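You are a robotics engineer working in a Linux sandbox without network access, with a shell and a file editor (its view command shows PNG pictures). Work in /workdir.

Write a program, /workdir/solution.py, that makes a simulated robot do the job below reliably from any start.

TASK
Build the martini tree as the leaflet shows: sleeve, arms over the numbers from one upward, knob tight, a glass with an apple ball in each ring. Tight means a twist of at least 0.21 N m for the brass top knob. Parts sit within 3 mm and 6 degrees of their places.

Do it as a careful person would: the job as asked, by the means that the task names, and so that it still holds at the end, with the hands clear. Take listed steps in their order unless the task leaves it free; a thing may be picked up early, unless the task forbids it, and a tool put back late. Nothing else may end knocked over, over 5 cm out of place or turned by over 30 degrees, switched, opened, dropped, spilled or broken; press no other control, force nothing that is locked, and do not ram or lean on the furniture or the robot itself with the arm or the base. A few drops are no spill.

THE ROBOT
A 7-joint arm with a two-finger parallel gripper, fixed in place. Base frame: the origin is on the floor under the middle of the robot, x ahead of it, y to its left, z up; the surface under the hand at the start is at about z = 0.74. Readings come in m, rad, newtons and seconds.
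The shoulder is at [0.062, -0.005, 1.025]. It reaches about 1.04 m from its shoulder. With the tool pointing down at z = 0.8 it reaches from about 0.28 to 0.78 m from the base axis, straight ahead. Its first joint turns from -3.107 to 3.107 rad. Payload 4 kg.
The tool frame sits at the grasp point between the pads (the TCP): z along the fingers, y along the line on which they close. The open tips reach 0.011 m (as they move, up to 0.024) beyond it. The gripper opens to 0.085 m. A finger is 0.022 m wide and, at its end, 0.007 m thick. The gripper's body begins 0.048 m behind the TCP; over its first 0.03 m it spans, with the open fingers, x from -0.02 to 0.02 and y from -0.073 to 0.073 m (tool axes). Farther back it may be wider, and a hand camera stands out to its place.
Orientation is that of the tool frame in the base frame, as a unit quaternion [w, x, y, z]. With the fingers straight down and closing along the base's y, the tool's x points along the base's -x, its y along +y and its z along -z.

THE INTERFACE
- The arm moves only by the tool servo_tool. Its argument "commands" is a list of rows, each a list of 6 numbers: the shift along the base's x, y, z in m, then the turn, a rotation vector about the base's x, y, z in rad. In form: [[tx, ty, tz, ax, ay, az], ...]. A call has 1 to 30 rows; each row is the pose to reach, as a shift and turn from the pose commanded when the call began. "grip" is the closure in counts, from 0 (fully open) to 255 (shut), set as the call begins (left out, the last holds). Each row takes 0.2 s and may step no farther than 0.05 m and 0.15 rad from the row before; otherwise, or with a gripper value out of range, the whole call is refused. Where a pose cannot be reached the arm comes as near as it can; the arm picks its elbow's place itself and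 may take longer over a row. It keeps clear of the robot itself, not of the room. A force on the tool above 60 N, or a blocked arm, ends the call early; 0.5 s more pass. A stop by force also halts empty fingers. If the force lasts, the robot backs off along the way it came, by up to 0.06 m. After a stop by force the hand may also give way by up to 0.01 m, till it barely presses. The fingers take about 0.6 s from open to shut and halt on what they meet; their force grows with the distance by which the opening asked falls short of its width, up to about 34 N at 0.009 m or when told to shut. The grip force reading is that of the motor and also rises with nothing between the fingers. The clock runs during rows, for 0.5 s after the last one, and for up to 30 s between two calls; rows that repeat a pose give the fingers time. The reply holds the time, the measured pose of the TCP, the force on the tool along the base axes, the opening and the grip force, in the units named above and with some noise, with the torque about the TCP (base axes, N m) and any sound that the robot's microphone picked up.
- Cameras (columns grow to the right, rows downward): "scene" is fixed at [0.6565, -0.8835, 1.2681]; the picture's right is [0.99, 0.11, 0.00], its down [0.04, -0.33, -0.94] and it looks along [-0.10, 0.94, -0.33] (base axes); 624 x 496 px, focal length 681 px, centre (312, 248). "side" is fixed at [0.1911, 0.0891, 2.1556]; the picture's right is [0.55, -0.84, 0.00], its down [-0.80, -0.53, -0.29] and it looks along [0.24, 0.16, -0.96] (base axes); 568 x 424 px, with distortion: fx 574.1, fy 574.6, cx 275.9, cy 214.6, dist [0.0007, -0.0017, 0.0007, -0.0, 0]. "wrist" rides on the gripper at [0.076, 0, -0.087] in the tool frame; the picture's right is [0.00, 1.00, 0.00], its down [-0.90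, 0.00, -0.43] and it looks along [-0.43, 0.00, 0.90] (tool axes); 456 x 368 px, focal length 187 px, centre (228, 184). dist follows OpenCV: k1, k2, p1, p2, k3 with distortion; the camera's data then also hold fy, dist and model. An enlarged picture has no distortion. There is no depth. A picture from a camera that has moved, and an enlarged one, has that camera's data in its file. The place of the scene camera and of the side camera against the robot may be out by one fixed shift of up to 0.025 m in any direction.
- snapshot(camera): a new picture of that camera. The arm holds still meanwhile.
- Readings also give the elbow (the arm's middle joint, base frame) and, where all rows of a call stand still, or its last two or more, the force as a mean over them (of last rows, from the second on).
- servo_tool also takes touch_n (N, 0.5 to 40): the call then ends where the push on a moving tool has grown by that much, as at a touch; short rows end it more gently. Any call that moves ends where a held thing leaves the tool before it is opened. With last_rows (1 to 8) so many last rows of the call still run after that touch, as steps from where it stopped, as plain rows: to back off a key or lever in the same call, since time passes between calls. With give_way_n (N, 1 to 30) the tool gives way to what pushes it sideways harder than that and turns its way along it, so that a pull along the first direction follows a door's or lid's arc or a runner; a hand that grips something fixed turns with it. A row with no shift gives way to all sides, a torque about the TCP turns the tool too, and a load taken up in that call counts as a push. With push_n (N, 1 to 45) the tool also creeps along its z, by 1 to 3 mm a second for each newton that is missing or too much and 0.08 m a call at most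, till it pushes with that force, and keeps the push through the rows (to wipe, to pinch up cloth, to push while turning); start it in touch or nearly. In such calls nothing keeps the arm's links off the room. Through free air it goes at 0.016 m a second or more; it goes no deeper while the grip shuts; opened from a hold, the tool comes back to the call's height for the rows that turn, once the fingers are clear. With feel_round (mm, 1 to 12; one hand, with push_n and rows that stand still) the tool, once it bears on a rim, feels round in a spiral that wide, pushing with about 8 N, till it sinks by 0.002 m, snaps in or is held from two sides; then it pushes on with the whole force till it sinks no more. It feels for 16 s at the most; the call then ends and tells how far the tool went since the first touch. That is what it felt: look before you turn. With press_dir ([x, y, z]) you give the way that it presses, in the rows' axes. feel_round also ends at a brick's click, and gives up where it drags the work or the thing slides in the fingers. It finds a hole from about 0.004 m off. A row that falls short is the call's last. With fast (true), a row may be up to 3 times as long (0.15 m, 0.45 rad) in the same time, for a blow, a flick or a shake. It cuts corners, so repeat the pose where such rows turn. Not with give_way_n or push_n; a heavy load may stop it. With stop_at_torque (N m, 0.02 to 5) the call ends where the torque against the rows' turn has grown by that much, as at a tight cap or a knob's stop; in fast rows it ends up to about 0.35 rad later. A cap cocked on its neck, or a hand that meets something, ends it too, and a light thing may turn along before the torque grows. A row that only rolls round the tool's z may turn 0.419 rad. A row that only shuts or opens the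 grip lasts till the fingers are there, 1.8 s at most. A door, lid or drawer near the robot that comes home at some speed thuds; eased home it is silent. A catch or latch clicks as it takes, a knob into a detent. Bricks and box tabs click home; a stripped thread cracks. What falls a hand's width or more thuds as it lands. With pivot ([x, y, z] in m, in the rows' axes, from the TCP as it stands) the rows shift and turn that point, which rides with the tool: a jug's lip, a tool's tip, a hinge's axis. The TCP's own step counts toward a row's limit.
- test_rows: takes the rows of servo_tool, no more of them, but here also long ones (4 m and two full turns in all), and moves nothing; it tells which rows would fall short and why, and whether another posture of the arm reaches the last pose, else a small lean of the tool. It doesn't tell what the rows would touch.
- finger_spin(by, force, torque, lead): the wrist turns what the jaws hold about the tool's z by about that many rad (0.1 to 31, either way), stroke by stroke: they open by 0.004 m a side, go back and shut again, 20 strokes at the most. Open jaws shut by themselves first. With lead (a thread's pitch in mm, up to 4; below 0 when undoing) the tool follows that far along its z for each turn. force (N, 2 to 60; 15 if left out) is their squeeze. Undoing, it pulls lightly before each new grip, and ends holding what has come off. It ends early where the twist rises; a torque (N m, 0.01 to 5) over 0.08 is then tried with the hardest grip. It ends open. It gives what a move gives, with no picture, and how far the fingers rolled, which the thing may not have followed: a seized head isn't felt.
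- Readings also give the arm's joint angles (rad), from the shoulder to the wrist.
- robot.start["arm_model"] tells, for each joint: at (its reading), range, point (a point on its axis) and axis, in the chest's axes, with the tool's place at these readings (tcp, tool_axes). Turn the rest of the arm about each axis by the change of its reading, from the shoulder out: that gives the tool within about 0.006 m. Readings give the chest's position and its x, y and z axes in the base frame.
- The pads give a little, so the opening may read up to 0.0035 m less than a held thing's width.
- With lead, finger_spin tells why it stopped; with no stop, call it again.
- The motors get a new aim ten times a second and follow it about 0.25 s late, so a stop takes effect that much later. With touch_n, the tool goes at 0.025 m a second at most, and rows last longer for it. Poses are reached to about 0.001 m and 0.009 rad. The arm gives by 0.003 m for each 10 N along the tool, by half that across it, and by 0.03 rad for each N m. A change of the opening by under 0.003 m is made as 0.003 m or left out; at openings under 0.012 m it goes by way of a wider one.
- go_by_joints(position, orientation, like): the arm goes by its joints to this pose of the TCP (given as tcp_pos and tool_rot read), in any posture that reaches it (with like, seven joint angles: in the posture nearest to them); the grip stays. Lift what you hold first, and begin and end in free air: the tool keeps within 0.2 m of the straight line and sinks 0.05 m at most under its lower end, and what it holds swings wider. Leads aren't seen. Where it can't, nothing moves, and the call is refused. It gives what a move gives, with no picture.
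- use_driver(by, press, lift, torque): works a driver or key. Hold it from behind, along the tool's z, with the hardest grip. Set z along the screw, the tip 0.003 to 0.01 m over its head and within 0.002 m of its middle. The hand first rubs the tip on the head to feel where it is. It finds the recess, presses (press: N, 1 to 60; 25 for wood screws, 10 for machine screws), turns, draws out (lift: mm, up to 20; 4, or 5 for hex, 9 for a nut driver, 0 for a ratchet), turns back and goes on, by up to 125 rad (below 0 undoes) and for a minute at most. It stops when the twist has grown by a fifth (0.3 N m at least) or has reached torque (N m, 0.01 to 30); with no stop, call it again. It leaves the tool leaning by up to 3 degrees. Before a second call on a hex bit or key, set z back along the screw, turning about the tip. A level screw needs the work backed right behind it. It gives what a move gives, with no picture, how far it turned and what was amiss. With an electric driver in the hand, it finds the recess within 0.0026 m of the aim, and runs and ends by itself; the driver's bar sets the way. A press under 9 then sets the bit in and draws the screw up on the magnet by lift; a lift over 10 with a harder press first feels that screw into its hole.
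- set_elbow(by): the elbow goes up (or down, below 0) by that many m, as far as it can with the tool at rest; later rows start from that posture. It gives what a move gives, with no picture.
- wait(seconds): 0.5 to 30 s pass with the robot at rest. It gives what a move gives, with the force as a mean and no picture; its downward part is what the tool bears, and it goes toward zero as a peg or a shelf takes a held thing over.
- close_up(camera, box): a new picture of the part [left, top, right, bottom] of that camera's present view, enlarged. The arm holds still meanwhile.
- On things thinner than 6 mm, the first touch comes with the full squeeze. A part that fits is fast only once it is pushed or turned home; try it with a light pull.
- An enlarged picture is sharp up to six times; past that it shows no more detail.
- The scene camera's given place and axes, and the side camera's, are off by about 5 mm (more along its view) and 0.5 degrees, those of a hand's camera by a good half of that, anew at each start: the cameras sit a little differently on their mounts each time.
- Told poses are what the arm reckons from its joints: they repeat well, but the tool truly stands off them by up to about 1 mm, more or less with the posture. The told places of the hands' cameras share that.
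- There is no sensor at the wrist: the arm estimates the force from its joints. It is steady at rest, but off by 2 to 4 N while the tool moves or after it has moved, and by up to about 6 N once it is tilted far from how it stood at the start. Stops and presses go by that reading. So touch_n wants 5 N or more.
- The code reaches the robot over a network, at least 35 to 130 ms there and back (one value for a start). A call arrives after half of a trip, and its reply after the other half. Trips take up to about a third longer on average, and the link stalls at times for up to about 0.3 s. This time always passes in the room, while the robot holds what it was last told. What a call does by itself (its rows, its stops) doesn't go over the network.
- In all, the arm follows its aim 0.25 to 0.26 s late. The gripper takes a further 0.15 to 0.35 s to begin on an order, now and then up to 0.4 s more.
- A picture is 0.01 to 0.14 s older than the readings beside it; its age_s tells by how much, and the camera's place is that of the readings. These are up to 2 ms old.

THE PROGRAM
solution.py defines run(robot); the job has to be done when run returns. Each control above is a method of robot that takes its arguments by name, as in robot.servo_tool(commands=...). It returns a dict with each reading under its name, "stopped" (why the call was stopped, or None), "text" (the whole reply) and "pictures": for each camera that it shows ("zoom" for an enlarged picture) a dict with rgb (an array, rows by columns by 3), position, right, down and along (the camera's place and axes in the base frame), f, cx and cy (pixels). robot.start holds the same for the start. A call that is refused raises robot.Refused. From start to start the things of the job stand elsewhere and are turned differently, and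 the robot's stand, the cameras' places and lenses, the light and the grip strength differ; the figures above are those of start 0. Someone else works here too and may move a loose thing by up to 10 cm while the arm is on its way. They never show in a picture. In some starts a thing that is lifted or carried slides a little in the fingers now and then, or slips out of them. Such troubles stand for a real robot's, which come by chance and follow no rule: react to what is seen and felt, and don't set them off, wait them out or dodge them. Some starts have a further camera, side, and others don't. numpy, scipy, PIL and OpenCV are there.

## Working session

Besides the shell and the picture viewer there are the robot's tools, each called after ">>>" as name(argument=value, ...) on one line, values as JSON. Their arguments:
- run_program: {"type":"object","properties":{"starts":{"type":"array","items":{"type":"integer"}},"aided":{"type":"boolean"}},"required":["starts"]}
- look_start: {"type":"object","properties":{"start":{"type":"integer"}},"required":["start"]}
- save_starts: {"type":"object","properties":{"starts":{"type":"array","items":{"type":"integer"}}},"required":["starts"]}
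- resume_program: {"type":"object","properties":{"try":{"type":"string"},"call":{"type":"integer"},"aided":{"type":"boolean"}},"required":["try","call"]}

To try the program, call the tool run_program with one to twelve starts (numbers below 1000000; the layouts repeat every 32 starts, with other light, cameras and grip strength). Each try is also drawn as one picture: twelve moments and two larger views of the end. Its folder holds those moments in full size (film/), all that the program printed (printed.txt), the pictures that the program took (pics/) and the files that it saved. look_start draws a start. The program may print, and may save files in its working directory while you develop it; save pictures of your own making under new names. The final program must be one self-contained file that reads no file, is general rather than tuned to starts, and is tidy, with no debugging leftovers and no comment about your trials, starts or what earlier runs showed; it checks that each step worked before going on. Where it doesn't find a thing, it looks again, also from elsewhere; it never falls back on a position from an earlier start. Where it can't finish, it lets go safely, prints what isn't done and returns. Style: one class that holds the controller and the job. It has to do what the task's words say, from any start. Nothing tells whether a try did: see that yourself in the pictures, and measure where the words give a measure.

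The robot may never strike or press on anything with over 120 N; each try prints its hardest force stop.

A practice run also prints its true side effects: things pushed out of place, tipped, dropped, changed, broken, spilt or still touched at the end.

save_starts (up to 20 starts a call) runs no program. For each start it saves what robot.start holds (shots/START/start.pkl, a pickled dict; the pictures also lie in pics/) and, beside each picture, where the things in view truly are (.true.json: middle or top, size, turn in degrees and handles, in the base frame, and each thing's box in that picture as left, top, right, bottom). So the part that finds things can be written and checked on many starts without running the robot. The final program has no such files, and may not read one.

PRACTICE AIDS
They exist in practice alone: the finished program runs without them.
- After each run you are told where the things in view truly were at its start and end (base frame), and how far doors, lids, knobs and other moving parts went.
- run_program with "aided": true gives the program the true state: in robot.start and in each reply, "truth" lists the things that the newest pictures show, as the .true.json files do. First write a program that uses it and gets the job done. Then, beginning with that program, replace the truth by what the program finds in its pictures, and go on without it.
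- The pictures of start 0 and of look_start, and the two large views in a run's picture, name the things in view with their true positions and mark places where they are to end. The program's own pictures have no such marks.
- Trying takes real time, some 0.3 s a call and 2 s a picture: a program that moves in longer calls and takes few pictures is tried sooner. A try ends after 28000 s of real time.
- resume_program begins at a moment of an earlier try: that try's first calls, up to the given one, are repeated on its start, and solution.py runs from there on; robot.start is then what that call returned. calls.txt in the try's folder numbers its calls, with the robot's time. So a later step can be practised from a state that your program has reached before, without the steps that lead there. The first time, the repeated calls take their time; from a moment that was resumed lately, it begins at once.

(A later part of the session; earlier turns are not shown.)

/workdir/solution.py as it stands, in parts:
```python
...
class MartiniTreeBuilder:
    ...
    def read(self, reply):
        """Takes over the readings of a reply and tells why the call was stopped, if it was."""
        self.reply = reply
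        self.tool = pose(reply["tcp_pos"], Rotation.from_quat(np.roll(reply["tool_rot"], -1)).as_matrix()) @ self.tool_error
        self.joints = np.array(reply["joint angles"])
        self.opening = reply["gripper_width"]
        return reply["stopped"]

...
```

>>> run_program(starts=[31,16,2,20,9], aided=true)

```text
start 31: the program ran to its end; ended at 769 s after 523 calls; force stops 0; side effects: none; picture: runs/039_start31/film.png
truly, at the start (base frame, m): martini tree base middle [0.513, 0.307, 0.858], turned -180.0 degrees; long brass sleeve middle [0.455, 0.48, 0.754], turned 45.0 degrees; brass tree arm middle [0.249, 0.328, 0.762], turned -135.0 degrees; tasting glass middle [0.716, 0.249, 0.79], turned -45.0 degrees; apple ball middle [0.52, 0.046, 0.751], turned 81.0 degrees; brass tree arm middle [0.223, 0.472, 0.762], turned 136.0 degrees; tasting glass middle [0.656, 0.188, 0.79], turned -45.0 degrees; apple ball middle [0.578, 0.044, 0.759], turned -45.0 degrees; brass tree arm middle [0.266, 0.517, 0.762], turned 136.0 degrees; tasting glass middle [0.597, 0.128, 0.79], turned -45.0 degrees; apple ball middle [0.622, -0.026, 0.759], turned 115.0 degrees; brass tree arm middle [0.309, 0.562, 0.762], turned 136.0 degrees; tasting glass middle [0.849, 0.158, 0.782], turned 134.0 degrees; apple ball middle [0.594, 0.002, 0.759], turned -27.0 degrees; brass tree arm middle [0.352, 0.606, 0.762], turned 136.0 degrees; tasting glass middle [0.72, 0.125, 0.79], turned -45.0 degrees
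truly, at the end (base frame, m): martini tree base middle [0.513, 0.307, 0.858], turned -180.0 degrees; long brass sleeve middle [0.513, 0.307, 0.789], turned 162.0 degrees; brass tree arm middle [0.467, 0.321, 0.866], turned 163.0 degrees; tasting glass middle [0.716, 0.249, 0.79], turned -45.0 degrees; apple ball middle [0.52, 0.046, 0.751], turned 81.0 degrees; brass tree arm middle [0.485, 0.268, 0.894], turned -126.0 degrees; tasting glass middle [0.656, 0.188, 0.79], turned -45.0 degrees; apple ball middle [0.578, 0.044, 0.759], turned -45.0 degrees; brass tree arm middle [0.558, 0.322, 0.949], turned 18.0 degrees; tasting glass middle [0.597, 0.128, 0.79], turned -45.0 degrees; apple ball middle [0.622, -0.026, 0.759], turned 115.0 degrees; brass tree arm middle [0.541, 0.269, 0.922], turned -54.0 degrees; tasting glass middle [0.849, 0.158, 0.782], turned 134.0 degrees; apple ball middle [0.594, 0.002, 0.759], turned -27.0 degrees; brass tree arm middle [0.512, 0.354, 0.838], turned 90.0 degrees; tasting glass middle [0.72, 0.125, 0.79], turned -45.0 degrees
string>", line 23, in <module>
  File "solution.py", line 1859, in build
    self.advance()
    ~~~~~~~~~~~~^^
  File "solution.py", line 1964, in advance
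    if step == CONFIG.get('until'): raise SystemError('until')
                                    ^^^^^^^^^^^^^^^^^^^^^^^^^^
SystemError: until

real 995 cpu 197 calls 517

start 16: the program ran to its end; ended at 951 s after 610 calls; force stops 0; side effects: none; picture: runs/039_start16/film.png
truly, at the start (base frame, m): martini tree base middle [0.488, -0.044, 0.858], turned -132.0 degrees; long brass sleeve middle [0.592, 0.097, 0.783], turned 149.0 degrees; brass tree arm middle [0.305, 0.156, 0.762], turned 90.0 degrees; tasting glass middle [0.577, -0.336, 0.79], turned -7.0 degrees; apple ball middle [0.308, -0.249, 0.751], turned 64.0 degrees; brass tree arm middle [0.393, 0.213, 0.762], turned 90.0 degrees; tasting glass middle [0.499, -0.29, 0.79], turned -91.0 degrees; apple ball middle [0.395, -0.419, 0.759], turned 148.0 degrees; brass tree arm middle [0.455, 0.213, 0.762], turned 90.0 degrees; tasting glass middle [0.414, -0.288, 0.79], turned -91.0 degrees; apple ball middle [0.429, -0.345, 0.759], turned 136.0 degrees; brass tree arm middle [0.517, 0.213, 0.762], turned 90.0 degrees; tasting glass middle [0.679, -0.419, 0.782], turned -157.0 degrees; apple ball middle [0.3, -0.409, 0.751], turned -14.0 degrees; brass tree arm middle [0.649, 0.226, 0.759], turned 1.0 degrees; tasting glass middle [0.497, -0.38, 0.79], turned -91.0 degrees
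truly, at the end (base frame, m): martini tree base middle [0.488, -0.044, 0.858], turned -132.0 degrees; long brass sleeve middle [0.488, -0.044, 0.789], turned 138.0 degrees; brass tree arm middle [0.452, -0.012, 0.838], turned 139.0 degrees; tasting glass middle [0.577, -0.336, 0.79], turned -7.0 degrees; apple ball middle [0.308, -0.249, 0.751], turned 64.0 degrees; brass tree arm middle [0.507, 0.0, 0.949], turned 66.0 degrees; tasting glass middle [0.499, -0.29, 0.79], turned -91.0 degrees; apple ball middle [0.395, -0.419, 0.759], turned 148.0 degrees; brass tree arm middle [0.536, -0.048, 0.922], turned -5.0 degrees; tasting glass middle [0.414, -0.288, 0.79], turned -91.0 degrees; apple ball middle [0.429, -0.345, 0.759], turned 136.0 degrees; brass tree arm middle [0.447, -0.068, 0.866], turned -150.0 degrees; tasting glass middle [0.679, -0.419, 0.782], turned -157.0 degrees; apple ball middle [0.3, -0.409, 0.751], turned -14.0 degrees; brass tree arm middle [0.499, -0.09, 0.894], turned -78.0 degrees; tasting glass middle [0.497, -0.38, 0.79], turned -91.0 degrees
Trying again: stopped in row 5: the held thing left the tool.
string>", line 23, in <module>
  File "solution.py", line 1859, in build
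    self.advance()
    ~~~~~~~~~~~~^^
  File "solution.py", line 1964, in advance
    if step == CONFIG.get('until'): raise SystemError('until')
                                    ^^^^^^^^^^^^^^^^^^^^^^^^^^
SystemError: until

real 1302 cpu 293 calls 606

start 2: the program ran to its end; ended at 832 s after 546 calls; force stops 0; side effects: none; picture: runs/039_start2/film.png
truly, at the start (base frame, m): martini tree base middle [0.487, 0.268, 0.858], turned 48.0 degrees; long brass sleeve middle [0.465, 0.462, 0.783], turned 161.0 degrees; brass tree arm middle [0.105, 0.399, 0.762], turned 155.0 degrees; tasting glass middle [0.838, 0.214, 0.782], turned 42.0 degrees; apple ball middle [0.641, -0.009, 0.759], turned 167.0 degrees; brass tree arm middle [0.234, 0.393, 0.762], turned 135.0 degrees; tasting glass middle [0.649, 0.089, 0.79], turned -45.0 degrees; apple ball middle [0.545, -0.029, 0.759], turned 45.0 degrees; brass tree arm middle [0.277, 0.437, 0.762], turned 135.0 degrees; tasting glass middle [0.589, 0.029, 0.79], turned -45.0 degrees; apple ball middle [0.659, -0.089, 0.759], turned 119.0 degrees; brass tree arm middle [0.321, 0.481, 0.762], turned 135.0 degrees; tasting glass middle [0.891, 0.048, 0.763], turned 60.0 degrees; apple ball middle [0.592, -0.043, 0.759], turned 122.0 degrees; brass tree arm middle [0.399, 0.624, 0.754], turned 118.0 degrees; tasting glass middle [0.635, 0.201, 0.763], turned 49.0 degrees
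truly, at the end (base frame, m): martini tree base middle [0.487, 0.268, 0.858], turned 48.0 degrees; long brass sleeve middle [0.487, 0.268, 0.789], turned 102.0 degrees; brass tree arm middle [0.522, 0.236, 0.838], turned -42.0 degrees; tasting glass middle [0.838, 0.214, 0.782], turned 42.0 degrees; apple ball middle [0.641, -0.009, 0.759], turned 167.0 degrees; brass tree arm middle [0.467, 0.224, 0.949], turned -114.0 degrees; tasting glass middle [0.649, 0.089, 0.79], turned -45.0 degrees; apple ball middle [0.545, -0.029, 0.759], turned 45.0 degrees; brass tree arm middle [0.439, 0.273, 0.922], turned 174.0 degrees; tasting glass middle [0.589, 0.029, 0.79], turned -45.0 degrees; apple ball middle [0.659, -0.089, 0.759], turned 119.0 degrees; brass tree arm middle [0.477, 0.314, 0.894], turned 102.0 degrees; tasting glass middle [0.891, 0.048, 0.763], turned 60.0 degrees; apple ball middle [0.592, -0.043, 0.759], turned 122.0 degrees; brass tree arm middle [0.528, 0.292, 0.866], turned 30.0 degrees; tasting glass middle [0.237, 0.627, 0.782], turned 30.0 degrees
string>", line 23, in <module>
  File "solution.py", line 1859, in build
    self.advance()
    ~~~~~~~~~~~~^^
  File "solution.py", line 1964, in advance
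    if step == CONFIG.get('until'): raise SystemError('until')
                                    ^^^^^^^^^^^^^^^^^^^^^^^^^^
SystemError: until

real 1095 cpu 221 calls 542

start 20: the program ran to its end; ended at 773 s after 521 calls; force stops 0; side effects: none; picture: runs/039_start20/film.png
truly, at the start (base frame, m): martini tree base middle [0.319, 0.493, 0.858], turned 180.0 degrees; long brass sleeve middle [0.13, 0.641, 0.783], turned -94.0 degrees; brass tree arm middle [-0.026, 0.621, 0.762], turned 136.0 degrees; tasting glass middle [0.515, 0.436, 0.79], turned -47.0 degrees; apple ball middle [0.369, 0.259, 0.759], turned 49.0 degrees; brass tree arm middle [0.017, 0.666, 0.762], turned 136.0 degrees; tasting glass middle [0.453, 0.378, 0.79], turned -47.0 degrees; apple ball middle [0.452, 0.218, 0.759], turned 146.0 degrees; brass tree arm middle [0.059, 0.711, 0.762], turned 136.0 degrees; tasting glass middle [0.391, 0.32, 0.79], turned -47.0 degrees; apple ball middle [0.406, 0.173, 0.759], turned 143.0 degrees; brass tree arm middle [0.102, 0.756, 0.762], turned 136.0 degrees; tasting glass middle [0.67, 0.413, 0.763], turned 40.0 degrees; apple ball middle [0.424, 0.292, 0.759], turned 156.0 degrees; brass tree arm middle [0.183, 0.872, 0.759], turned 67.0 degrees; tasting glass middle [0.514, 0.313, 0.79], turned -47.0 degrees
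truly, at the end (base frame, m): martini tree base middle [0.319, 0.493, 0.858], turned 180.0 degrees; long brass sleeve middle [0.32, 0.493, 0.789], turned 162.0 degrees; brass tree arm middle [0.347, 0.455, 0.922], turned -54.0 degrees; tasting glass middle [0.515, 0.436, 0.79], turned -47.0 degrees; apple ball middle [0.369, 0.259, 0.759], turned 49.0 degrees; brass tree arm middle [0.365, 0.508, 0.949], turned 18.0 degrees; tasting glass middle [0.453, 0.378, 0.79], turned -47.0 degrees; apple ball middle [0.452, 0.218, 0.759], turned 146.0 degrees; brass tree arm middle [0.291, 0.455, 0.894], turned -126.0 degrees; tasting glass middle [0.391, 0.32, 0.79], turned -47.0 degrees; apple ball middle [0.406, 0.173, 0.759], turned 143.0 degrees; brass tree arm middle [0.274, 0.508, 0.866], turned 162.0 degrees; tasting glass middle [0.67, 0.413, 0.763], turned 40.0 degrees; apple ball middle [0.424, 0.292, 0.759], turned 156.0 degrees; brass tree arm middle [0.32, 0.541, 0.838], turned 90.0 degrees; tasting glass middle [0.514, 0.313, 0.79], turned -47.0 degrees
string>", line 23, in <module>
  File "solution.py", line 1859, in build
    self.advance()
    ~~~~~~~~~~~~^^
  File "solution.py", line 1964, in advance
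    if step == CONFIG.get('until'): raise SystemError('until')
                                    ^^^^^^^^^^^^^^^^^^^^^^^^^^
SystemError: until

real 1087 cpu 219 calls 518

start 9: the program ran to its end; ended at 667 s after 426 calls; force stops 0; side effects: none; picture: runs/039_start9/film.png
truly, at the start (base frame, m): martini tree base middle [0.429, 0.441, 0.858], turned 156.0 degrees; long brass sleeve middle [0.307, 0.531, 0.783], turned -33.0 degrees; brass tree arm middle [0.119, 0.49, 0.762], turned 135.0 degrees; tasting glass middle [0.692, 0.29, 0.79], turned -14.0 degrees; apple ball middle [0.482, 0.143, 0.759], turned -43.0 degrees; brass tree arm middle [0.163, 0.534, 0.762], turned 135.0 degrees; tasting glass middle [0.597, 0.252, 0.79], turned -43.0 degrees; apple ball middle [0.589, 0.131, 0.759], turned -131.0 degrees; brass tree arm middle [0.207, 0.578, 0.762], turned 135.0 degrees; tasting glass middle [0.539, 0.189, 0.79], turned -43.0 degrees; apple ball middle [0.549, 0.004, 0.751], turned -96.0 degrees; brass tree arm middle [0.251, 0.622, 0.762], turned 135.0 degrees; tasting glass middle [0.783, 0.168, 0.763], turned 41.0 degrees; apple ball middle [0.618, 0.159, 0.759], turned -162.0 degrees; brass tree arm middle [0.354, 0.697, 0.759], turned 59.0 degrees; tasting glass middle [0.695, 0.095, 0.763], turned 23.0 degrees
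truly, at the end (base frame, m): martini tree base middle [0.429, 0.441, 0.858], turned 156.0 degrees; long brass sleeve middle [0.429, 0.441, 0.789], turned 66.0 degrees; brass tree arm middle [0.439, 0.395, 0.922], turned -78.0 degrees; tasting glass middle [0.692, 0.29, 0.79], turned -14.0 degrees; apple ball middle [0.482, 0.143, 0.759], turned -43.0 degrees; brass tree arm middle [0.394, 0.473, 0.866], turned 138.0 degrees; tasting glass middle [0.597, 0.252, 0.79], turned -43.0 degrees; apple ball middle [0.589, 0.131, 0.759], turned -131.0 degrees; brass tree arm middle [0.477, 0.436, 0.949], turned -6.0 degrees; tasting glass middle [0.539, 0.189, 0.79], turned -43.0 degrees; apple ball middle [0.549, 0.004, 0.751], turned -96.0 degrees; brass tree arm middle [0.388, 0.417, 0.894], turned -150.0 degrees; tasting glass middle [0.783, 0.168, 0.763], turned 41.0 degrees; apple ball middle [0.618, 0.159, 0.759], turned -162.0 degrees; brass tree arm middle [0.448, 0.485, 0.838], turned 66.0 degrees; tasting glass middle [0.695, 0.095, 0.763], turned 23.0 degrees
string>", line 23, in <module>
  File "solution.py", line 1859, in build
    self.advance()
    ~~~~~~~~~~~~^^
  File "solution.py", line 1964, in advance
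    if step == CONFIG.get('until'): raise SystemError('until')
                                    ^^^^^^^^^^^^^^^^^^^^^^^^^^
SystemError: until

real 898 cpu 169 calls 421
```

```bash
cd /workdir; for s in 31 16 2 20 9; do echo == $s; grep -n "FLIP\|MISHAP\|to turn\|to park" runs/039_start$s/log.txt | cut -c1-160; done; n=$(grep "to turn" runs/039_start31/log.txt | head -1 | awk '{print $1}'); dev/lg 039_start31 $n $((n+32)) 150 | grep -v "go_by\|WATCH"
```

```text
== 31
204: 275  428.1 FLIP
205: 275  428.1 PICK arm at [265.6 517.  754.9] cost 3.4 lean 36 to turn
230: 300  471.6 FLIPMISHAP the arm is not where it was let go
260: 377  548.9 PICK arm at [ 92.9 533.  753.1] cost 7.0 lean -108 to turn
== 16
197: 269  422.5 FLIP
198: 269  422.5 PICK arm at [394.7 211.7 754.7] cost 4.7 lean 36 to turn
229: 299  474.6 FLIPMISHAP the arm is not where it was let go
260: 377  553.0 PICK arm at [ 344.7 -567.5  751. ] cost 8.0 lean -120 to turn
273: 390  602.0 MISHAP stopped in row 5: the held thing left the tool; the commanded pose is now the measured one
305: 468  693.5 PICK arm at [ 343.1 -569.9  749.9] cost 8.1 lean -120 to turn
== 2
72: 141  201.5 PICK glass at [627.8 204.9 763.7] cost 2.6 lean 48 to park
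227: 300  457.6 FLIP
228: 300  457.6 PICK arm at [232.5 392.4 755.5] cost 5.1 lean 36 to turn
255: 328  498.3 FLIPMISHAP the arm is not where it was let go
285: 405  581.0 PICK arm at [803.2 -71.3 750.9] cost 8.4 lean -108 to turn
== 20
205: 277  416.5 FLIP
206: 277  416.5 PICK arm at [ 16.4 665.  754.2] cost 4.3 lean 36 to turn
231: 303  461.2 FLIPMISHAP the arm is not where it was let go
262: 381  547.5 PICK arm at [739.3 279.7 751.5] cost 7.8 lean -120 to turn
== 9
212: 285  458.9 FLIP
213: 285  458.9 PICK arm at [207.2 579.  756.2] cost 3.7 lean 36 to turn
239: 311  504.0 FLIPMISHAP the arm is not where it was let go
 275 428.1 SEE 41 arm 0.83 d[-0.1 -0.1 -1.2] r[ 0.4 0.3 -0.3] at[512.2 305.6 906.6] tilt 0.4
 275 428.1 FLIP
 275 428.1 PICK arm at [265.6 517. 754.9] cost 3.4 lean 36 to turn
 281 444.0 sv [0. 0. 0. 0. 0. 0.] {'grip': 138} -> p[305.8 477. 862.1] F[0.3 0.2 1.4] w38.8/0
 284 444.8 SEE 42 arm 0.83 d[-0.6 -0.4 0.1] r[-0. 0.3 0. ] at[299.1 483.6 747. ] tilt 0.4
 285 444.8 sv [ -0.4 -0.6 -55.1 -2.2 4.8 -0.5] {'touch_n': 8} -> p[305.5 476. 806.7] F[ 0.2 0.3 -0.3] w38.8/0
 287 448.3 SEE 43 arm 0.83 d[0.4 0.1 0.2] r[-0.1 -0.1 0. ] at[299.5 483.7 747.2] tilt 0.4
 288 448.3 sv [ 0.2 0.2 -24.7 -3. -1.1 -0.1] {'touch_n': 8} -> p[305.8 475.8 782. ] F[-0.5 -1.7 2.8] w38.8/0
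 289 450.6 sv [0. 0. 0. 0. 0. 0.] {'grip': 255} -> p[305.8 475.8 782.2] F[-1. -1.6 3.7] w27.7/36
 290 451.8 sv [ 0.3 -0.4 79.8 -2.8 -0.9 1.1] {} -> p[305.9 475.9 862.3] F[-0.6 1. -1.5] w27.7/36
 291 453.9 SEE 44 arm(held) 0.87 d[-1. -0.6 0.3] r[ 0.7 -0.7 -0.8] at[298.6 483.2 827.6] tilt 0.5
 296 464.9 SEE 45 arm(held) 0.82 d[-1.2 -0.9 0.5] r[-0.1 0.4 -0.7] at[ 74.6 542.1 908.2] tilt 105.2
 297 464.9 sv [ 1.4 1.5 -61.2 1.6 -5.2 11. ] {'touch_n': 6} -> p[104.2 521.3 847.9] F[ 0. -0.3 2.6] w27.7/36
 298 468.5 sv [0. 0. 0. 0. 0. 0.] {'grip': 138} -> p[104.2 521.3 847.8] F[-0.1 -0.3 2.5] w39.5/0
 299 469.7 sv [ 50. -41.5 25.2 -0.1 0.4 -2.1] {} -> p[154.4 479.6 873.1] F[ 0.2 -0.3 0.2] w39.5/0
 300 471.6 SEE 46 arm -0.01 NOT THERE d[0. 0. 0.] r[0. 0. 0.] at[ 75.3 543.6 847.2] tilt 105.0
 300 471.6 SEE 47 arm 0.00 NOT THERE d[0. 0. 0.] r[0. 0. 0.] at[ 75.3 543.6 847.2] tilt 105.0
 300 471.6 FLIPMISHAP the arm is not where it was let go
 302 473.6 sv [-0. 0.1 -0.1 0. 0. 0. ] {'touch_n': 20} -> p[154.5 479.5 873.1] F[ 0.1 -0.2 0.1] w39.5/0
```

```bash
cd /workdir; dev/lg 039_start31 377 405 150 | grep -v "go_by\|WATCH"; dev/lg 039_start16 377 392 190 | grep -v "go_by\|WATCH"; dev/lg 039_start16 480 500 150 | grep -v "go_by\|WATCH"; grep "PICK\|STOCK" runs/039_start16/log.txt | tail -4 | awk '{print $1,$2,$3,$4,$5,$6,$7,$8,$9,$10,$11,$12,$13,$14, $NF}';  grep "PICK" runs/039_start9/log.txt | tail -2
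```

```text
 377 548.9 STOCK 12 g0.71[596. 127. 797.]<1 g0.65[716. 248. 797.]<0 g0.65[656. 187. 798.]<0 g0.65[720. 124. 797.]<1 g0.59[849. 156. 790.]<0 b0.82[577.
 377 548.9 CHECKPOINT ck377 STEP arm 4 
 377 548.9 PICK arm at [ 92.9 533. 753.1] cost 7.0 lean -108 to turn
 382 589.5 sv [0. 0. 0. 0. 0. 0.] {'grip': 138} -> p[140.2 490.6 843.5] F[ 1.6 -0.2 1.1] w39.5/0
 385 590.2 SEE 54 arm 0.83 d[-0.9 -0.1 0.9] r[0. 0.1 0.1] at[126.1 504.7 772.9] tilt 166.5
 386 590.2 sv [ -0.7 0.1 -53.9 3.7 3.1 -2.5] {'touch_n': 8} -> p[139.7 490.9 789.5] F[ 0.3 -0.7 2. ] w39.5/0
 388 593.8 SEE 55 arm 0.84 d[0.3 0.4 0.1] r[-0.1 -0.1 -0. ] at[126.4 505.1 773. ] tilt 166.4
 389 593.8 sv [ 0.2 0.4 -24.9 -2.2 -1. -0.4] {'touch_n': 8} -> p[139.7 490.7 764.7] F[ 0.6 -0.5 1.2] w39.5/0
 390 596.1 sv [0. 0. 0. 0. 0. 0.] {'grip': 255} -> p[139.7 490.7 764.8] F[ 1.4 -0.4 1.1] w27.7/36
 391 597.2 sv [-0. -0.3 80. 5.2 1.3 0.1] {} -> p[139.3 490.7 845.1] F[ 0. -1.1 -1.9] w27.7/36
 392 599.4 SEE 56 arm(held) 0.82 d[-1.2 -1.1 0.3] r[ 0.4 -0.1 -0.7] at[124.8 504.1 853.5] tilt 166.4
 392 599.4 CHECKPOINT ck392 STEP arm 4 held arm
 402 621.5 SEE 57 arm(held) 0.77 d[-1.7 -1.4 0.6] r[ 0.1 -0.1 -0. ] at[ 95.3 524.2 893.4] tilt 57.9
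 403 621.5 sv [ 1.4 1.4 -61.5 -1.4 -1.2 -3.5] {'touch_n': 6} -> p[ 97.7 528.6 852.4] F[ 1.7 -1.6 -0.2] w27.7/36
 404 625.2 sv [ 16.3 -13.6 -12.9 -0.8 -0.8 -3.6] {'touch_n': 20} -> p[114. 515.1 843.3] F[ 0. -2.9 8.4] w27.7/36
 405 626.9 sv [ 13.5 -11.5 -20.7 -10. -9.9 -3.6] {'touch_n': 20} -> p[128.2 503.3 821.6] F[ 1.5 -3.2 4.4] w27.7/36
 377 553.0 STOCK 12 g0.73[ 499. -383. 798.]<0 g0.71[ 579. -339. 798.]<0 g0.70[ 416. -290. 797.]<0 g0.70[ 501. -293. 797.]<0 g0.62[ 682. -421. 790.]<0 b0.84[ 374. -387. 758.]<1 b0.84[ 302. -4
 377 553.0 CHECKPOINT ck377 STEP arm 4 
 377 553.0 PICK arm at [ 344.7 -567.5 751. ] cost 8.0 lean -120 to turn
 381 592.5 sv [0. 0. 0. 0. 0. 0.] {'grip': 138} -> p[ 355.5 -509.6 854.8] F[ 1.7 -0.4 -1.4] w39.6/0
 384 593.3 SEE 55 arm 0.89 d[-1.3 0.3 1.1] r[-0.3 0. 0.1] at[ 351.6 -523.2 769.7] tilt 168.4
 385 593.3 sv [ -1.2 0. -53.8 -7.9 0.8 -2.6] {'touch_n': 8} -> p[ 354.7 -510.1 800.9] F[ 1.8 -0.2 -0.3] w39.6/0
 387 597.1 SEE 56 arm 0.88 d[-0.2 0.4 0.4] r[ 0.1 -0. 0. ] at[ 351.4 -522.8 770.1] tilt 168.3
 388 597.1 sv [ -0.3 0.5 -24.5 2.3 0.2 0. ] {'touch_n': 8} -> p[ 353.9 -509.8 776.9] F[ 2.2 -0.3 0.4] w39.6/0
 389 599.5 sv [0. 0. 0. 0. 0. 0.] {'grip': 255} -> p[ 354. -509.8 777. ] F[ 2.4 -0.3 0.5] w27.5/45
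 390 600.7 sv [-0.1 -0.4 80.3 -1.7 -0.3 1. ] {} -> p[ 354.4 -509.2 825.4] F[ 1.3 0.1 -2.2] w0.0/36 STOP row 5: the held thing left the tool; the commanded pose is now the measured one
 390 602.0 MISHAP stopped in row 5: the held thing left the tool; the commanded pose is now the measured one
 392 603.1 sv [0. 0. 0. 0. 0. 0.] {'grip': 138} -> p[ 354.3 -509.2 825. ] F[ 1.3 0. -2. ] w38.8/0
 480 737.7 sv [0. 0. 0. 0. 0. 0.] {'grip': 255} -> p[ 352.2 -510.5 776. ] F[1.2 0.7 0.1] w27.5/45
 481 738.9 sv [ 0. 0.2 79.8 -1.6 1.5 2.1] {} -> p[ 352. -510.4 856.7] F[ 0.3 -0.1 -4.1] w27.5/45
 482 741.1 SEE 65 arm(held) 0.91 d[-0.5 -0.2 0. ] r[-0. 0.2 0.1] at[ 348.9 -524.6 850.5] tilt 168.3
 482 741.1 CHECKPOINT ck482 STEP arm 4 held arm
 489 756.5 SEE 66 arm(held) 0.87 d[-0.1 -0.6 -3.1] r[0.9 1.3 0.4] at[493.8 351.7 901.3] tilt 70.8
 490 756.5 sv [ -0.4 0.9 -58.1 -17.4 -22.6 -9.1] {'touch_n': 6} -> p[495.9 345.4 860.4] F[-1. -0.2 2.5] w27.5/44
 491 760.1 sv [ 5.4 -29.4 -9.9 -1.1 -0.2 3.1] {'touch_n': 20} -> p[500.5 316.2 849.6] F[-1.6 1.9 1.7] w27.5/45
 492 762.2 sv [ 4.6 -25.2 -17.9 -0.7 -0.4 0.8] {'touch_n': 20} -> p[505.6 290.8 832.4] F[-1.5 1. 2.9] w27.5/45
 493 764.2 sv [ 3.4 -19.2 -24.6 -1.8 -0.9 -0.3] {'touch_n': 20} -> p[508.5 271.7 808.1] F[-0.5 1. 2.1] w27.5/45
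 494 766.3 sv [ 2.2 -11.6 -29.2 -1.9 -0.2 -0. ] {'touch_n': 20} -> p[511.1 260.4 778.8] F[-1.6 0.9 2.9] w27.5/45
 495 768.4 sv [0. 0. 0. 0. 0. 0.] {'grip': 138} -> p[511.1 260. 777.6] F[-1.2 -0.6 0.2] w39.6/0
 496 769.6 sv [ 9.2 -49.8 48.3 4.4 0.4 0. ] {} -> p[520.1 210.6 826.5] F[0. 0.6 0.1] w39.6/0
 496 771.6 CHECKPOINT ck496 STEP arm 4 
468 693.5 STOCK 12 g0.74[ 501. -292. 797.]<0 g0.71[ 416. -290. 797.]<0 g0.71[ 499. 750.]<168
468 693.5 PICK arm at [ 343.1 -569.9 749.9] cost 8.1 lean -120 to turn
572 886.0 STOCK 12 a0.87[507. 318. 751.]<5 g0.73[ 499. -383. 798.]<0 g0.73[ 501. -292. 763.]<1
572 886.0 PICK arm at [507.1 318.2 751.3] cost 1.3 lean 36   36
 285  458.9 PICK arm at [207.2 579.  756.2] cost 3.7 lean 36 to turn
 388  588.3 PICK arm at [ 32.4 617.1 759.3] cost 3.4 lean 36 
```

```bash
cd /workdir
sed -n 175,434p dev/p2_see.py; cat dev/make.py
```

```text
            pixels, normals = normals_of(view, edges)
            offsets = np.rint((pixels - project(view, centre + lift)) / 2).clip(1 - MARGIN, MARGIN - 1)
            directions = np.rint(np.arctan2(normals[..., 1], normals[..., 0]) * 8 / np.pi) % 8
            steps = (np.dstack([offsets, directions]) @ strides).astype(np.int32)
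            starts = ((np.rint(project(view, spots[members] + lift) / 2) + MARGIN) @ strides[:2]).astype(np.int32)
            scores[members] += planes.take(steps.T[:, :, None] + starts).sum(0, dtype=np.int16).T / (100 * len(steps.T))
            counts[members] += 1
    return scores.argmax(1), scores.max(1) / counts


def grid(centre, half, step, height=TABLE):
    """Rows and columns of points in a level square."""
    across = np.arange(-half, half, step)
    return np.dstack(np.broadcast_arrays(centre[0] + across[None], centre[1] + across[:, None], height))


def oblong(centre, outward, depth, width):
    """Points in a level oblong that reaches so far outward and so far sideways from its centre, both ways."""
    offsets = list(product(np.linspace(-depth, depth, 9), np.linspace(-width, width, 15)))
    return centre + np.array(offsets) @ (outward, np.cross(UP, outward))


def colours(views, points):
    """The median colour of points over the views that show them; nan where none does."""
    flat = points.reshape(-1, 3)
    layers = np.full((len(views),) + flat.shape, np.nan, np.float32)
    for layer, view in zip(layers, views):
        seen = in_sight(view, flat, margin=0.003)
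        layer[seen] = sample(view.image, project(view, points)).reshape(-1, 3)[seen]
    return np.ma.median(np.ma.masked_invalid(layers), 0).filled(np.nan).reshape(points.shape)


def dark_disc(view):
    """The pose of the base, but for fifths of a turn, from a disc darker than all around it."""
    points = grid(view.camera[:3, 3], 0.7, 0.004, TABLE + DISC)
    light = np.log(colours([view], points).mean(2) + 10)
    contrasts = []
    for x, y, _ in heading(np.arange(24) * 15 * DEG):
        inner, outer = (np.roll(light, (-round(y * cells), -round(x * cells)), (0, 1)) for cells in (17, 22))
        contrasts.append(np.nan_to_num(outer - inner, nan=-0.3).clip(-0.3, 0.5))
    contrast = cv2.GaussianBlur(np.mean(contrasts, 0), (0, 0), 1) * (norm(points[..., :2], axis=2) > 0.25)
    if contrast.max() < 0.33:
        raise Mishap("saw no dark disc")
    return turned_to_marks(pose(points.reshape(-1, 3)[contrast.argmax()] - DISC * UP), [view], 0)


def turned_to_marks(base, views, least=0.12):
    """The pose of the base, turned so that its five marks lie on the light lines, if the views show those clearly."""
    angles = np.arange(-144, 1296) * DEG / 4
    points = carry(base, np.linspace(0.022, 0.039, 12)[:, None, None] * heading(angles) + DISC * UP)
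    light = np.log([colours([view], points).mean(2) + 10 for view in views])
    ridges = np.nan_to_num(light - np.maximum(np.roll(light, 24, 2), np.roll(light, -24, 2))).clip(0, 0.6)
    ridges = gaussian_filter1d(ridges.sum(0).reshape(-1, 288).mean(0), 3, mode="wrap")
    return base @ turn("z", angles[ridges.argmax()] * (ridges.max() > least))


def calibrate(base, views):
    """The pose of the base and the error of the camera's told place that suit the views best, and the score."""
    def seen_from(view, unknowns):
        camera = view.told @ shifted(error, unknowns[6:9], unknowns[9:])
        return view.camera @ inv(camera) @ shifted(base, unknowns[:3], unknowns[3:6])

    error = np.eye(4)
    spread = np.array([0.01, 0.01, 0.0006, 0.0003, 0.0003, 0.1] + [0.004] * 3 + [0.006] * 3)
    for reaches in ((0.012, 0.008, 0.006, 0.004, 0.003, 0.002), (0.003, 0.002, 0.001, 0.0005)):
        sights = [(view, visible_outline(view, "base", base), partial(seen_from, view), 0.0005) for view in views]
        found, score = adjust(sights, spread, reaches)
        base, error = shifted(base, found[:3], found[3:6]), shifted(error, found[6:9], found[9:])
        for view in views:
            view.camera = view.told @ error
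    return base, error, score


def finger_offset(views):
    """Where the views show the fingers, as a shift from the told tool frame."""
    fits = []
    for start in 0.0015 * np.array(list(product((-1, 0, 1), (-1, 0, 1), (0,)))):
        sights = [(view, pad_edges(view.opening), lambda shift, view=view: view.tool @ pose(start + shift), 0) for view in views]
        shift, score = adjust(sights, np.full(3, 0.002), (0.002, 0.0015, 0.001, 0.001, 0.0005, 0.0005))
        fits.append((score, start + shift))
    return max(fits, key=lambda found: found[0])[1]


def read_numbers(base, views):
    """The angles in the base's frame at which the numbers one to five stand, and how sure that is."""
    def standard(patch):
        patch = cv2.GaussianBlur(np.nan_to_num(patch, nan=np.nanmedian(patch)), (0, 0), 1.5)
        return unit((patch - patch.mean()).ravel())

    digits = [standard(np.pad(cv2.resize(np.float32([[mark == "#" for mark in row] for row in digit.split()]), (30, 44)),
                              ((4, 4), (7, 7)))) for digit in DIGITS]
    square = np.dstack(np.broadcast_arrays(-np.arange(-25.5, 26)[:, None], -np.arange(-21.5, 22), 0)) * 0.0005
    angles, readings = 72 * DEG * np.arange(5), []
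    for upward in 36 * DEG * np.arange(10):
        squares = np.vstack([carry(base @ pose(0.056 * heading(angle) + DISC * UP) @ turn("z", upward), square)
                             for angle in angles])
        patches = [standard(patch) for patch in np.split(colours(views, squares).mean(2), 5)]
        likeness = np.array(digits) @ np.array(patches).T
        numbers, places = linear_sum_assignment(likeness, maximize=True)
        readings.append((likeness[numbers, places].mean(), angles[places]))
    return max(readings, key=lambda reading: reading[0])[::-1]


def chroma(colour, grey):
    """How much redder than green and how much yellower than blue a colour is, compared with a grey."""
    red, green, blue = np.moveaxis(np.log((colour + 4) / (grey + 4)), -1, 0)
    return red - green, green - blue


def table_grey(views, base):
    """The colour of the table round the base."""
    around = colours(views, carry(base, np.linspace(0.08, 0.095, 4)[:, None, None] * heading(np.arange(90) * 4 * DEG)))
    return np.nanmedian(around.reshape(-1, 3), axis=0)


def find_boards(views, base):
    """The two wooden boards next to the base."""
    points = grid(base[:3, 3], 0.6, 0.003, TABLE + BOARD)
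    redder, yellower = chroma(colours(views, points), table_grey(views, base))
    wood = cv2.morphologyEx(((redder > -0.05) & (yellower > 0.22)).astype(np.uint8), cv2.MORPH_CLOSE, np.ones((3, 3)))
    cv2.drawContours(wood, cv2.findContours(wood, cv2.RETR_EXTERNAL, cv2.CHAIN_APPROX_SIMPLE)[0], -1, 1, cv2.FILLED)
    wood = cv2.morphologyEx(wood, cv2.MORPH_OPEN, cv2.getStructuringElement(cv2.MORPH_ELLIPSE, (27, 27)))
    boards = []
    for contour in cv2.findContours(wood, cv2.RETR_EXTERNAL, cv2.CHAIN_APPROX_NONE)[0]:
        border = points[contour[:, 0, 1], contour[:, 0, 0]]
        centre, size, angle = cv2.minAreaRect(border[:, :2].astype(np.float32))
        if 0.1 < min(size) < 0.3 and 0.2 < max(size) < 0.5:
            frame = pose([*centre, TABLE]) @ turn("z", angle * DEG)
            border = carry(inv(frame), border)[:, :2]
            nearest = np.c_[size / np.float64(-2) - border, border - size / np.float64(2)].argmax(1)
            low, high = np.reshape([np.median(border[nearest == side, side % 2]) for side in range(4)], (2, 2))
            boards.append(Record(pose=frame @ pose([*(low + high) / 2, 0]), half=(high - low) / 2 + 0.002))
    return sorted(boards, key=lambda board: norm(board.pose[:3, 3] - base[:3, 3]))[:2]


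def find_table(views, base, boards):
    """The outline of as much of the table as the views show."""
    points = grid(base[:3, 3], 0.9, 0.008)
    plain = abs(sum(chroma(colours(views, points), table_grey(views, base)))) < 0.08
    plain |= norm(points - base[:3, 3], axis=2) < 0.12
    for board in boards:
        plain |= (abs(carry(inv(board.pose), points)[..., :2]) < board.half + 0.03).all(2)
    _, parts = cv2.connectedComponents(cv2.morphologyEx(plain.astype(np.uint8), cv2.MORPH_OPEN, np.ones((5, 5))))
    return cv2.convexHull(points[parts == parts[len(parts) // 2, len(parts) // 2], :2].astype(np.float32))[:, 0]


def within(border, points, margin=0.0):
    """Whether points lie over the convex hull of a border, farther inside than the margin."""
    sides = ConvexHull(border[:, :2]).equations
    return (points[:, :2] @ sides[:, :2].T + sides[:, 2]).max(1) < -margin


def fence(table):
    """Points that wall in the space over the table and between it and the robot."""
    posts = np.vstack([table, 0.3 * heading(np.arange(12) * 30 * DEG)[:, :2]])
    posts = posts[ConvexHull(posts).vertices]
    posts = np.vstack([np.linspace(a, b, int(norm(a - b) / 0.025) + 2) for a, b in zip(posts, np.roll(posts, 1, 0))])
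    posts = posts[norm(posts, axis=1) > 0.33]
    return np.vstack([np.c_[posts, np.full(len(posts), height)] for height in np.arange(TABLE, 1.6, 0.03)])


def busy(views, points):
    """Whether most of the views that show a point, and two at least, show some edge near it."""
    edged, shown = np.zeros((2, len(points)))
    for view in views:
        density = cv2.blur((norm(view.edges, axis=2) > 2 * view.noise).astype(np.float32), (41, 41))
        seen = in_sight(view, points, margin=0.003)
        columns, rows = project(view, points[seen]).astype(int).T
        edged[seen] += density[rows, columns] > 0.02
        shown += seen
    return (shown > 1) & (edged > 0.6 * shown)


def bare_table(views, base, table, grey):
    """Points on the table, each with its distance from the nearest place that is not bare."""
    points = grid(base[:3, 3], 0.7, 0.01)
    flat = points.reshape(-1, 3)
    bare = (abs(chroma(colours(views, points), grey)[0]) < 0.05).ravel() & ~busy(views, flat) & within(table, flat)
    room = 0.01 * cv2.distanceTransform(bare.reshape(points.shape[:2]).astype(np.uint8), cv2.DIST_L2, 5) + 0.01
    return np.c_[flat, room.ravel()][bare]


def has_its_colour(thing, views, grey):
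    """Tells a knob and a ball from other round things of their size."""
    colour = np.nanmedian(colours(views, middle(thing) + 0.4 * cloud("ball")), axis=0)
    redder, yellower = chroma(colour, grey)
    return {"knob": redder > 0 and yellower > 0.38, "ball": redder < 0.085}.get(thing.kind, True)


def search(kind, count, views, spots, known, grey, ways, strictness):
    """Up to so many parts of a kind that the views show at the spots, apart from the known things."""
    rests = resting_poses(kind, ways)
    best, scores = scan(kind, rests, spots, views)
    candidates, found = [], []
    for _ in range(2 * count + 10):
        index = scores.argmax()
        thing = Record(kind=kind, pose=pose(spots[index]) @ rests[best[index]])
        if scores[index] < 0.15:
            break
        scores[norm(spots - spots[index], axis=1) < 0.012] = 0
        if not any(overlap(thing, other) for other in known):
            for reaches in ((0.005, 0.004, 0.003, 0.002), (0.002, 0.001)):
                fitted = fit(kind, thing.pose, views, [([0.003] * 3 + [0.15] * 3, reaches)], known)
                thing.pose, thing.score = fitted.pose, fitted.score
            if thing.score > strictness * SURE[kind] and has_its_colour(thing, views, grey):
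                candidates.append(thing)
    for thing in sorted(candidates, key=lambda thing: -thing.score):
        if len(found) < count and not any(overlap(thing, other) for other in known + found):
            found.append(thing)
    return found


def matched_points(views):
    """Points in space where features of two views match and their rays meet."""
    sift, matcher, features, found = cv2.SIFT_create(2500), cv2.BFMatcher(), [], [np.zeros((0, 3))]
    for view in views:
        keys, looks = sift.detectAndCompute(view.image.mean(2).clip(0, 255).astype(np.uint8), None)
        if len(keys) > 2:
            rays = np.c_[(np.array([key.pt for key in keys]) - view.centre) / view.focal, np.ones(len(keys))]
            features.append((view.camera[:3, 3], unit(rays @ view.camera[:3, :3].T), looks))
    for (eye, rays, looks), (other_eye, other_rays, other_looks) in combinations(features, 2):
        pairs = [(best.queryIdx, best.trainIdx) for best, second in matcher.knnMatch(looks, other_looks, k=2)
                 if best.distance < 0.8 * second.distance]
        if pairs:
            first, second = rays[[pair[0] for pair in pairs]], other_rays[[pair[1] for pair in pairs]]
            across = np.cross(first, second)
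            depth = (np.cross(other_eye - eye, second) * across).sum(1) / ((across ** 2).sum(1) + 1e-9)
            good = (abs(unit(across) @ (other_eye - eye)) < 0.002) & (norm(across, axis=1) > 0.15) & (depth > 0.1)
            found.append(eye + depth[good, None] * first[good])
    return np.vstack(found)


def find_leaflets(views, random):
    """Points that cover the leaning leaflets and close off the room behind them."""
    points = matched_points(views)
    points = points[(points[:, 2] > TABLE + 0.02) & (points[:, 2] < TABLE + 0.4)]
    covers = []
    while len(points) > 25:
        picks = points[random.integers(len(points), size=(1500, 3))]
        normals = unit(np.cross(picks[:, 1] - picks[:, 0], picks[:, 2] - picks[:, 0]))
        near = abs(normals @ points.T - (normals * picks[:, 0]).sum(1)[:, None]) < 0.003
        near &= (norm(points - picks.mean(1)[:, None], axis=2) < 0.35) & (abs(abs(normals[:, 2:]) - 0.5) < 0.35)
        sheet = points[near[near.sum(1).argmax()]]
        points = points[~near[near.sum(1).argmax()]]
        sheet = sheet[cKDTree(sheet).query(sheet, 6)[0][:, -1] < 0.04]
        if len(sheet) < 25:
            break
        centre = sheet.mean(0)
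        _, spreads, axes = np.linalg.svd(sheet - centre, full_matrices=False)
        if spreads[1] < 0.025 * np.sqrt(len(sheet)):
            continue
        sideways = unit(np.cross(axes[2], UP))
        upward = np.cross(sideways, axes[2])
        left, right = np.sort((sheet - centre) @ sideways)[[0, -1]]
        top = max(((sheet - centre) @ upward).max() + 0.03, (TABLE + 0.28 - centre[2]) / upward[2])
        lengths = np.arange((TABLE - centre[2]) / upward[2], top, 0.008)
        face = centre + np.arange(left - 0.028, right + 0.032, 0.008)[:, None, None] * sideways + lengths[:, None] * upward
        rim = np.vstack([face[0], face[-1], face[:, -1]])[::2]
        covers.append(np.vstack([*face, *np.linspace(rim, rim * (1, 1, 0) + TABLE * UP, 14)]))
    return covers
#!/usr/bin/env python3
# make.py final | make.py [until=NAME] [resume=runs/X/ckN.pkl] [code=FILE]
import sys,glob,os
src=''.join(open(f).read() for f in sorted(glob.glob('/workdir/dev/p[0-9]_*.py')))
if sys.argv[1:]==['final']: src=''.join(l for l in src.splitlines(True) if not l.rstrip().endswith('# DEBUG'))
else:
    cfg=dict(a.split('=',1) for a in sys.argv[1:])
    if 'resume' in cfg: cfg['resume']=os.path.abspath(os.path.join('/workdir',cfg['resume']))
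    if 'code' in cfg: cfg['code']=open(cfg['code']).read()
    src+=open('/workdir/dev/dbg.py').read()+f'\nCONFIG = {cfg!r}\n'
compile(src,'solution.py','exec'); open('/workdir/solution.py','w').write(src)
```

```bash
cd /workdir; python dev/make.py final; awk 'length>120{print FILENAME":"FNR": "length}' dev/p*.py | wc -l; awk 'length>120{print FILENAME":"FNR": "$0}' dev/p*.py | sed 's/^dev\///' | cut -c1-190; python - <<'E'
import re,collections
s=open('/workdir/solution.py').read()
c=collections.Counter(re.findall(r'[A-Za-z_][A-Za-z_0-9]*',s))
import ast
t=ast.parse(s)
names=set()
for n in ast.walk(t):
    if isinstance(n,(ast.FunctionDef,ast.ClassDef)): names.add(n.name)
    if isinstance(n,ast.Name) and isinstance(n.ctx,ast.Store): names.add(n.id)
    if isinstance(n,ast.Attribute) and isinstance(n.ctx,ast.Store): names.add(n.attr)
    if isinstance(n,ast.arg): names.add(n.arg)
    if isinstance(n,ast.alias): names.add(n.asname or n.name)
print([n for n in names if c[n]<2])
for f in ast.walk(t):
    if isinstance(f,ast.FunctionDef):
        st={n.id for n in ast.walk(f) if isinstance(n,ast.Name) and isinstance(n.ctx,ast.Store)}|{a.arg for a in f.args.args}
        ld={n.id for n in ast.walk(f) if isinstance(n,ast.Name) and isinstance(n.ctx,ast.Load)}
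        if st-ld-{'_','self'}: print(f.name,st-ld-{'_','self'})
E
ls runs/039_start9 | grep -v "^ck\|^see\|^surv"; ls runs/039_start9/film; python -m pyflakes --version; python -m pycodestyle --version
```

```text
34
p1_head.py:43: DIGITS = (".###.. ####.. ..##.. ..##.. ..##.. ..##.. ..##.. ######", ".####. ##..## ....## ...##. ..##.. .##... ##.... ######",
p1_head.py:44:           ".####. ##..## ....## ..###. ....## ....## ##..## .####.", "...##. ..###. ..###. .#.##. ##.##. ###### ...##. ...##.",
p1_head.py:50: USUAL = {"arm": [(0, 0, 72)], "sleeve": [(0, 0, 1), (0, 90, 36)], "glass": [(0, 0, 1), (0, 84, 60)], "ball": [(0, 0, 1)],
p1_head.py:57: ON_ITS_RING = {"arm": [(0, 58, 18), (0, 72, 18)]}  # how an arm that lay upside down is stood on the table to turn it over
p2_see.py:96:             moved = [project(view, carry(frame_of(near), edges[:, :3])) for near in unknowns[:count] + 1e-5 * np.eye(count)]
p2_see.py:145:     return max([best] + [fit(kind, best.expected, views, [narrow], others, best.change + hop) for hop in hops], key=merit)
p2_see.py:252:         sights = [(view, pad_edges(view.opening), lambda shift, view=view: view.tool @ pose(start + shift), 0) for view in views]
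p2_see.py:264:     digits = [standard(np.pad(cv2.resize(np.float32([[mark == "#" for mark in row] for row in digit.split()]), (30, 44)),
p2_see.py:431:         face = centre + np.arange(left - 0.028, right + 0.032, 0.008)[:, None, None] * sideways + lengths[:, None] * upward
p3_grip.py:11: END_HOLDS = {"sleeve": [(0.035, 0.070, 0.0045, 3)], "arm": [(0.014, 0.028, 0.0045, 3)], "knob": [(0.0175, 0.035, 0.0045, 3)]}
p3_grip.py:51:     """For each seat, whether a grip has the fingers close on a level line there and lean no more than the goal allows."""
p3_grip.py:54:     return (abs(tools[:, 2, 1]) < 0.25) & (tools[:, 2, 2] < -np.cos(goal.lean)) & (from_below or goal.ways is not ON_ITS_RING)
p3_grip.py:58:     """For arms that stand on their rings: the shifts of the hub, step by step, as it swings down round the ring's tip."""
p3_grip.py:76:     return np.concatenate([np.linspace(start, end, 2 + int(norm(end - start) / step)) for start, end in zip(path, path[1:])])
p4_move.py:35:         self.tool = pose(reply["tcp_pos"], Rotation.from_quat(np.roll(reply["tool_rot"], -1)).as_matrix()) @ self.tool_error
p4_move.py:125:                 if mast_distance(joints) > mast_distance(self.joints):  # from close by the mast only the servo leads away
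p5_look.py:66:             costs.append(4 * abs(pull) + 6 * abs(scale - 1) + 12 * ((shares < 0.03) | (shares > (0.97, 0.62))).any(1).mean())
p5_look.py:90:         """Fits a thing to views, near where it is thought to be or near one of the starts; tells whether it is there."""
p5_look.py:92:         found = best_fit(thing.kind, [thing.pose] if starts is None else starts, views, spread, reach, self.all_but(thing))
p5_look.py:151:         self.log(f"WATCH here {likeness[49:52, 78:83].max():.2f} best {likeness.max():.2f} {np.array(cv2.minMaxLoc(likeness)[3]) - (80, 50)} {'hidden' * int(hidden)}")  # DEB
p5_look.py:181:         for aside, back in ((0.33, 0.2), (0, 0.2), (-0.33, 0.2), (-0.38, 0.03), (-0.15, 0.03), (0.15, 0.03), (0.38, 0.03)):
p5_look.py:207:         self.log(f'CALIBRATED {difference(np.eye(4), self.mount_error) * 1000} fingers {self.tool_error[:3, 3] * 1000} base {self.base.pose[:3, 3] * 1000}')  # DEBUG
p6_plan.py:14:             return np.array([pose(DISC * UP) @ turn("z", angle) @ end for angle in self.numbers for end in (np.eye(4), END_FOR_END)])
p6_plan.py:20:             return pose(carry(self.part_on_tree("arm", number).seat, (RING_AT, 0, RING_TOP)) - GLASS_WAIST * UP) @ AROUND
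p6_plan.py:58:             goal.verdicts[key] = all(self.plan_pick(Record(kind=kind, pose=place), goal.then, enough=1) for place in places)
p7_job.py:52:         swings = [(0, angle) for angle in (0, -7, 7, -14, 14, -22, 22, -30, 30)] + [(angle, 0) for angle in (-5, 5, -10, 10)]
p7_job.py:63:         if not anew and (norm(thing.grip[:3, 3] - before[:3, 3]) > 0.008 or norm(thing.grip[:3, 2] - before[:3, 2]) > 0.1):
p7_job.py:111:         self.look_at_base(self.close_up(surface(self.base)), self.close_up(carry(self.base.pose, corners(0.012, SHOULDER))))
p7_job.py:135:         """Turns the knob on a little with the hardest grip and tells the twist, by the torque that letting go takes off."""
p7_job.py:166:         """Sets the held glass upright into the ring round its stem; it is never drawn out again, as its foot may catch."""
p7_job.py:193:         """Counts a part as mounted if the views show it in its place on the tree; a knob that stands higher is slack."""
p7_job.py:225:         """Stands an arm that is held from below on its ring, and lays it flat while its hub turns between the fingers."""
p7_job.py:286:         views = self.from_three_sides(centre, np.vstack([circle(CROWN, height)[:, :3] for height in (0, ROD_TOP)]) + centre)
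p7_job.py:344:         left = [f"{kind} {number + 1}" for kind, number in self.undone() + [(part.kind, part.number) for part in self.amiss()]]
['run', '__init__']
stack {'number'}
tighten {'plan'}
settle {'plan'}
calls.txt
film
film.png
log.txt
pics
printed.txt
solution.py
00_0s.png
01_67s.png
02_99s.png
03_206s.png
04_298s.png
05_411s.png
06_443s.png
07_507s.png
08_548s.png
09_624s.png
10_634s.png
11_667s.png
python3.13: No module named pyflakes
python3.13: No module named pycodestyle
```

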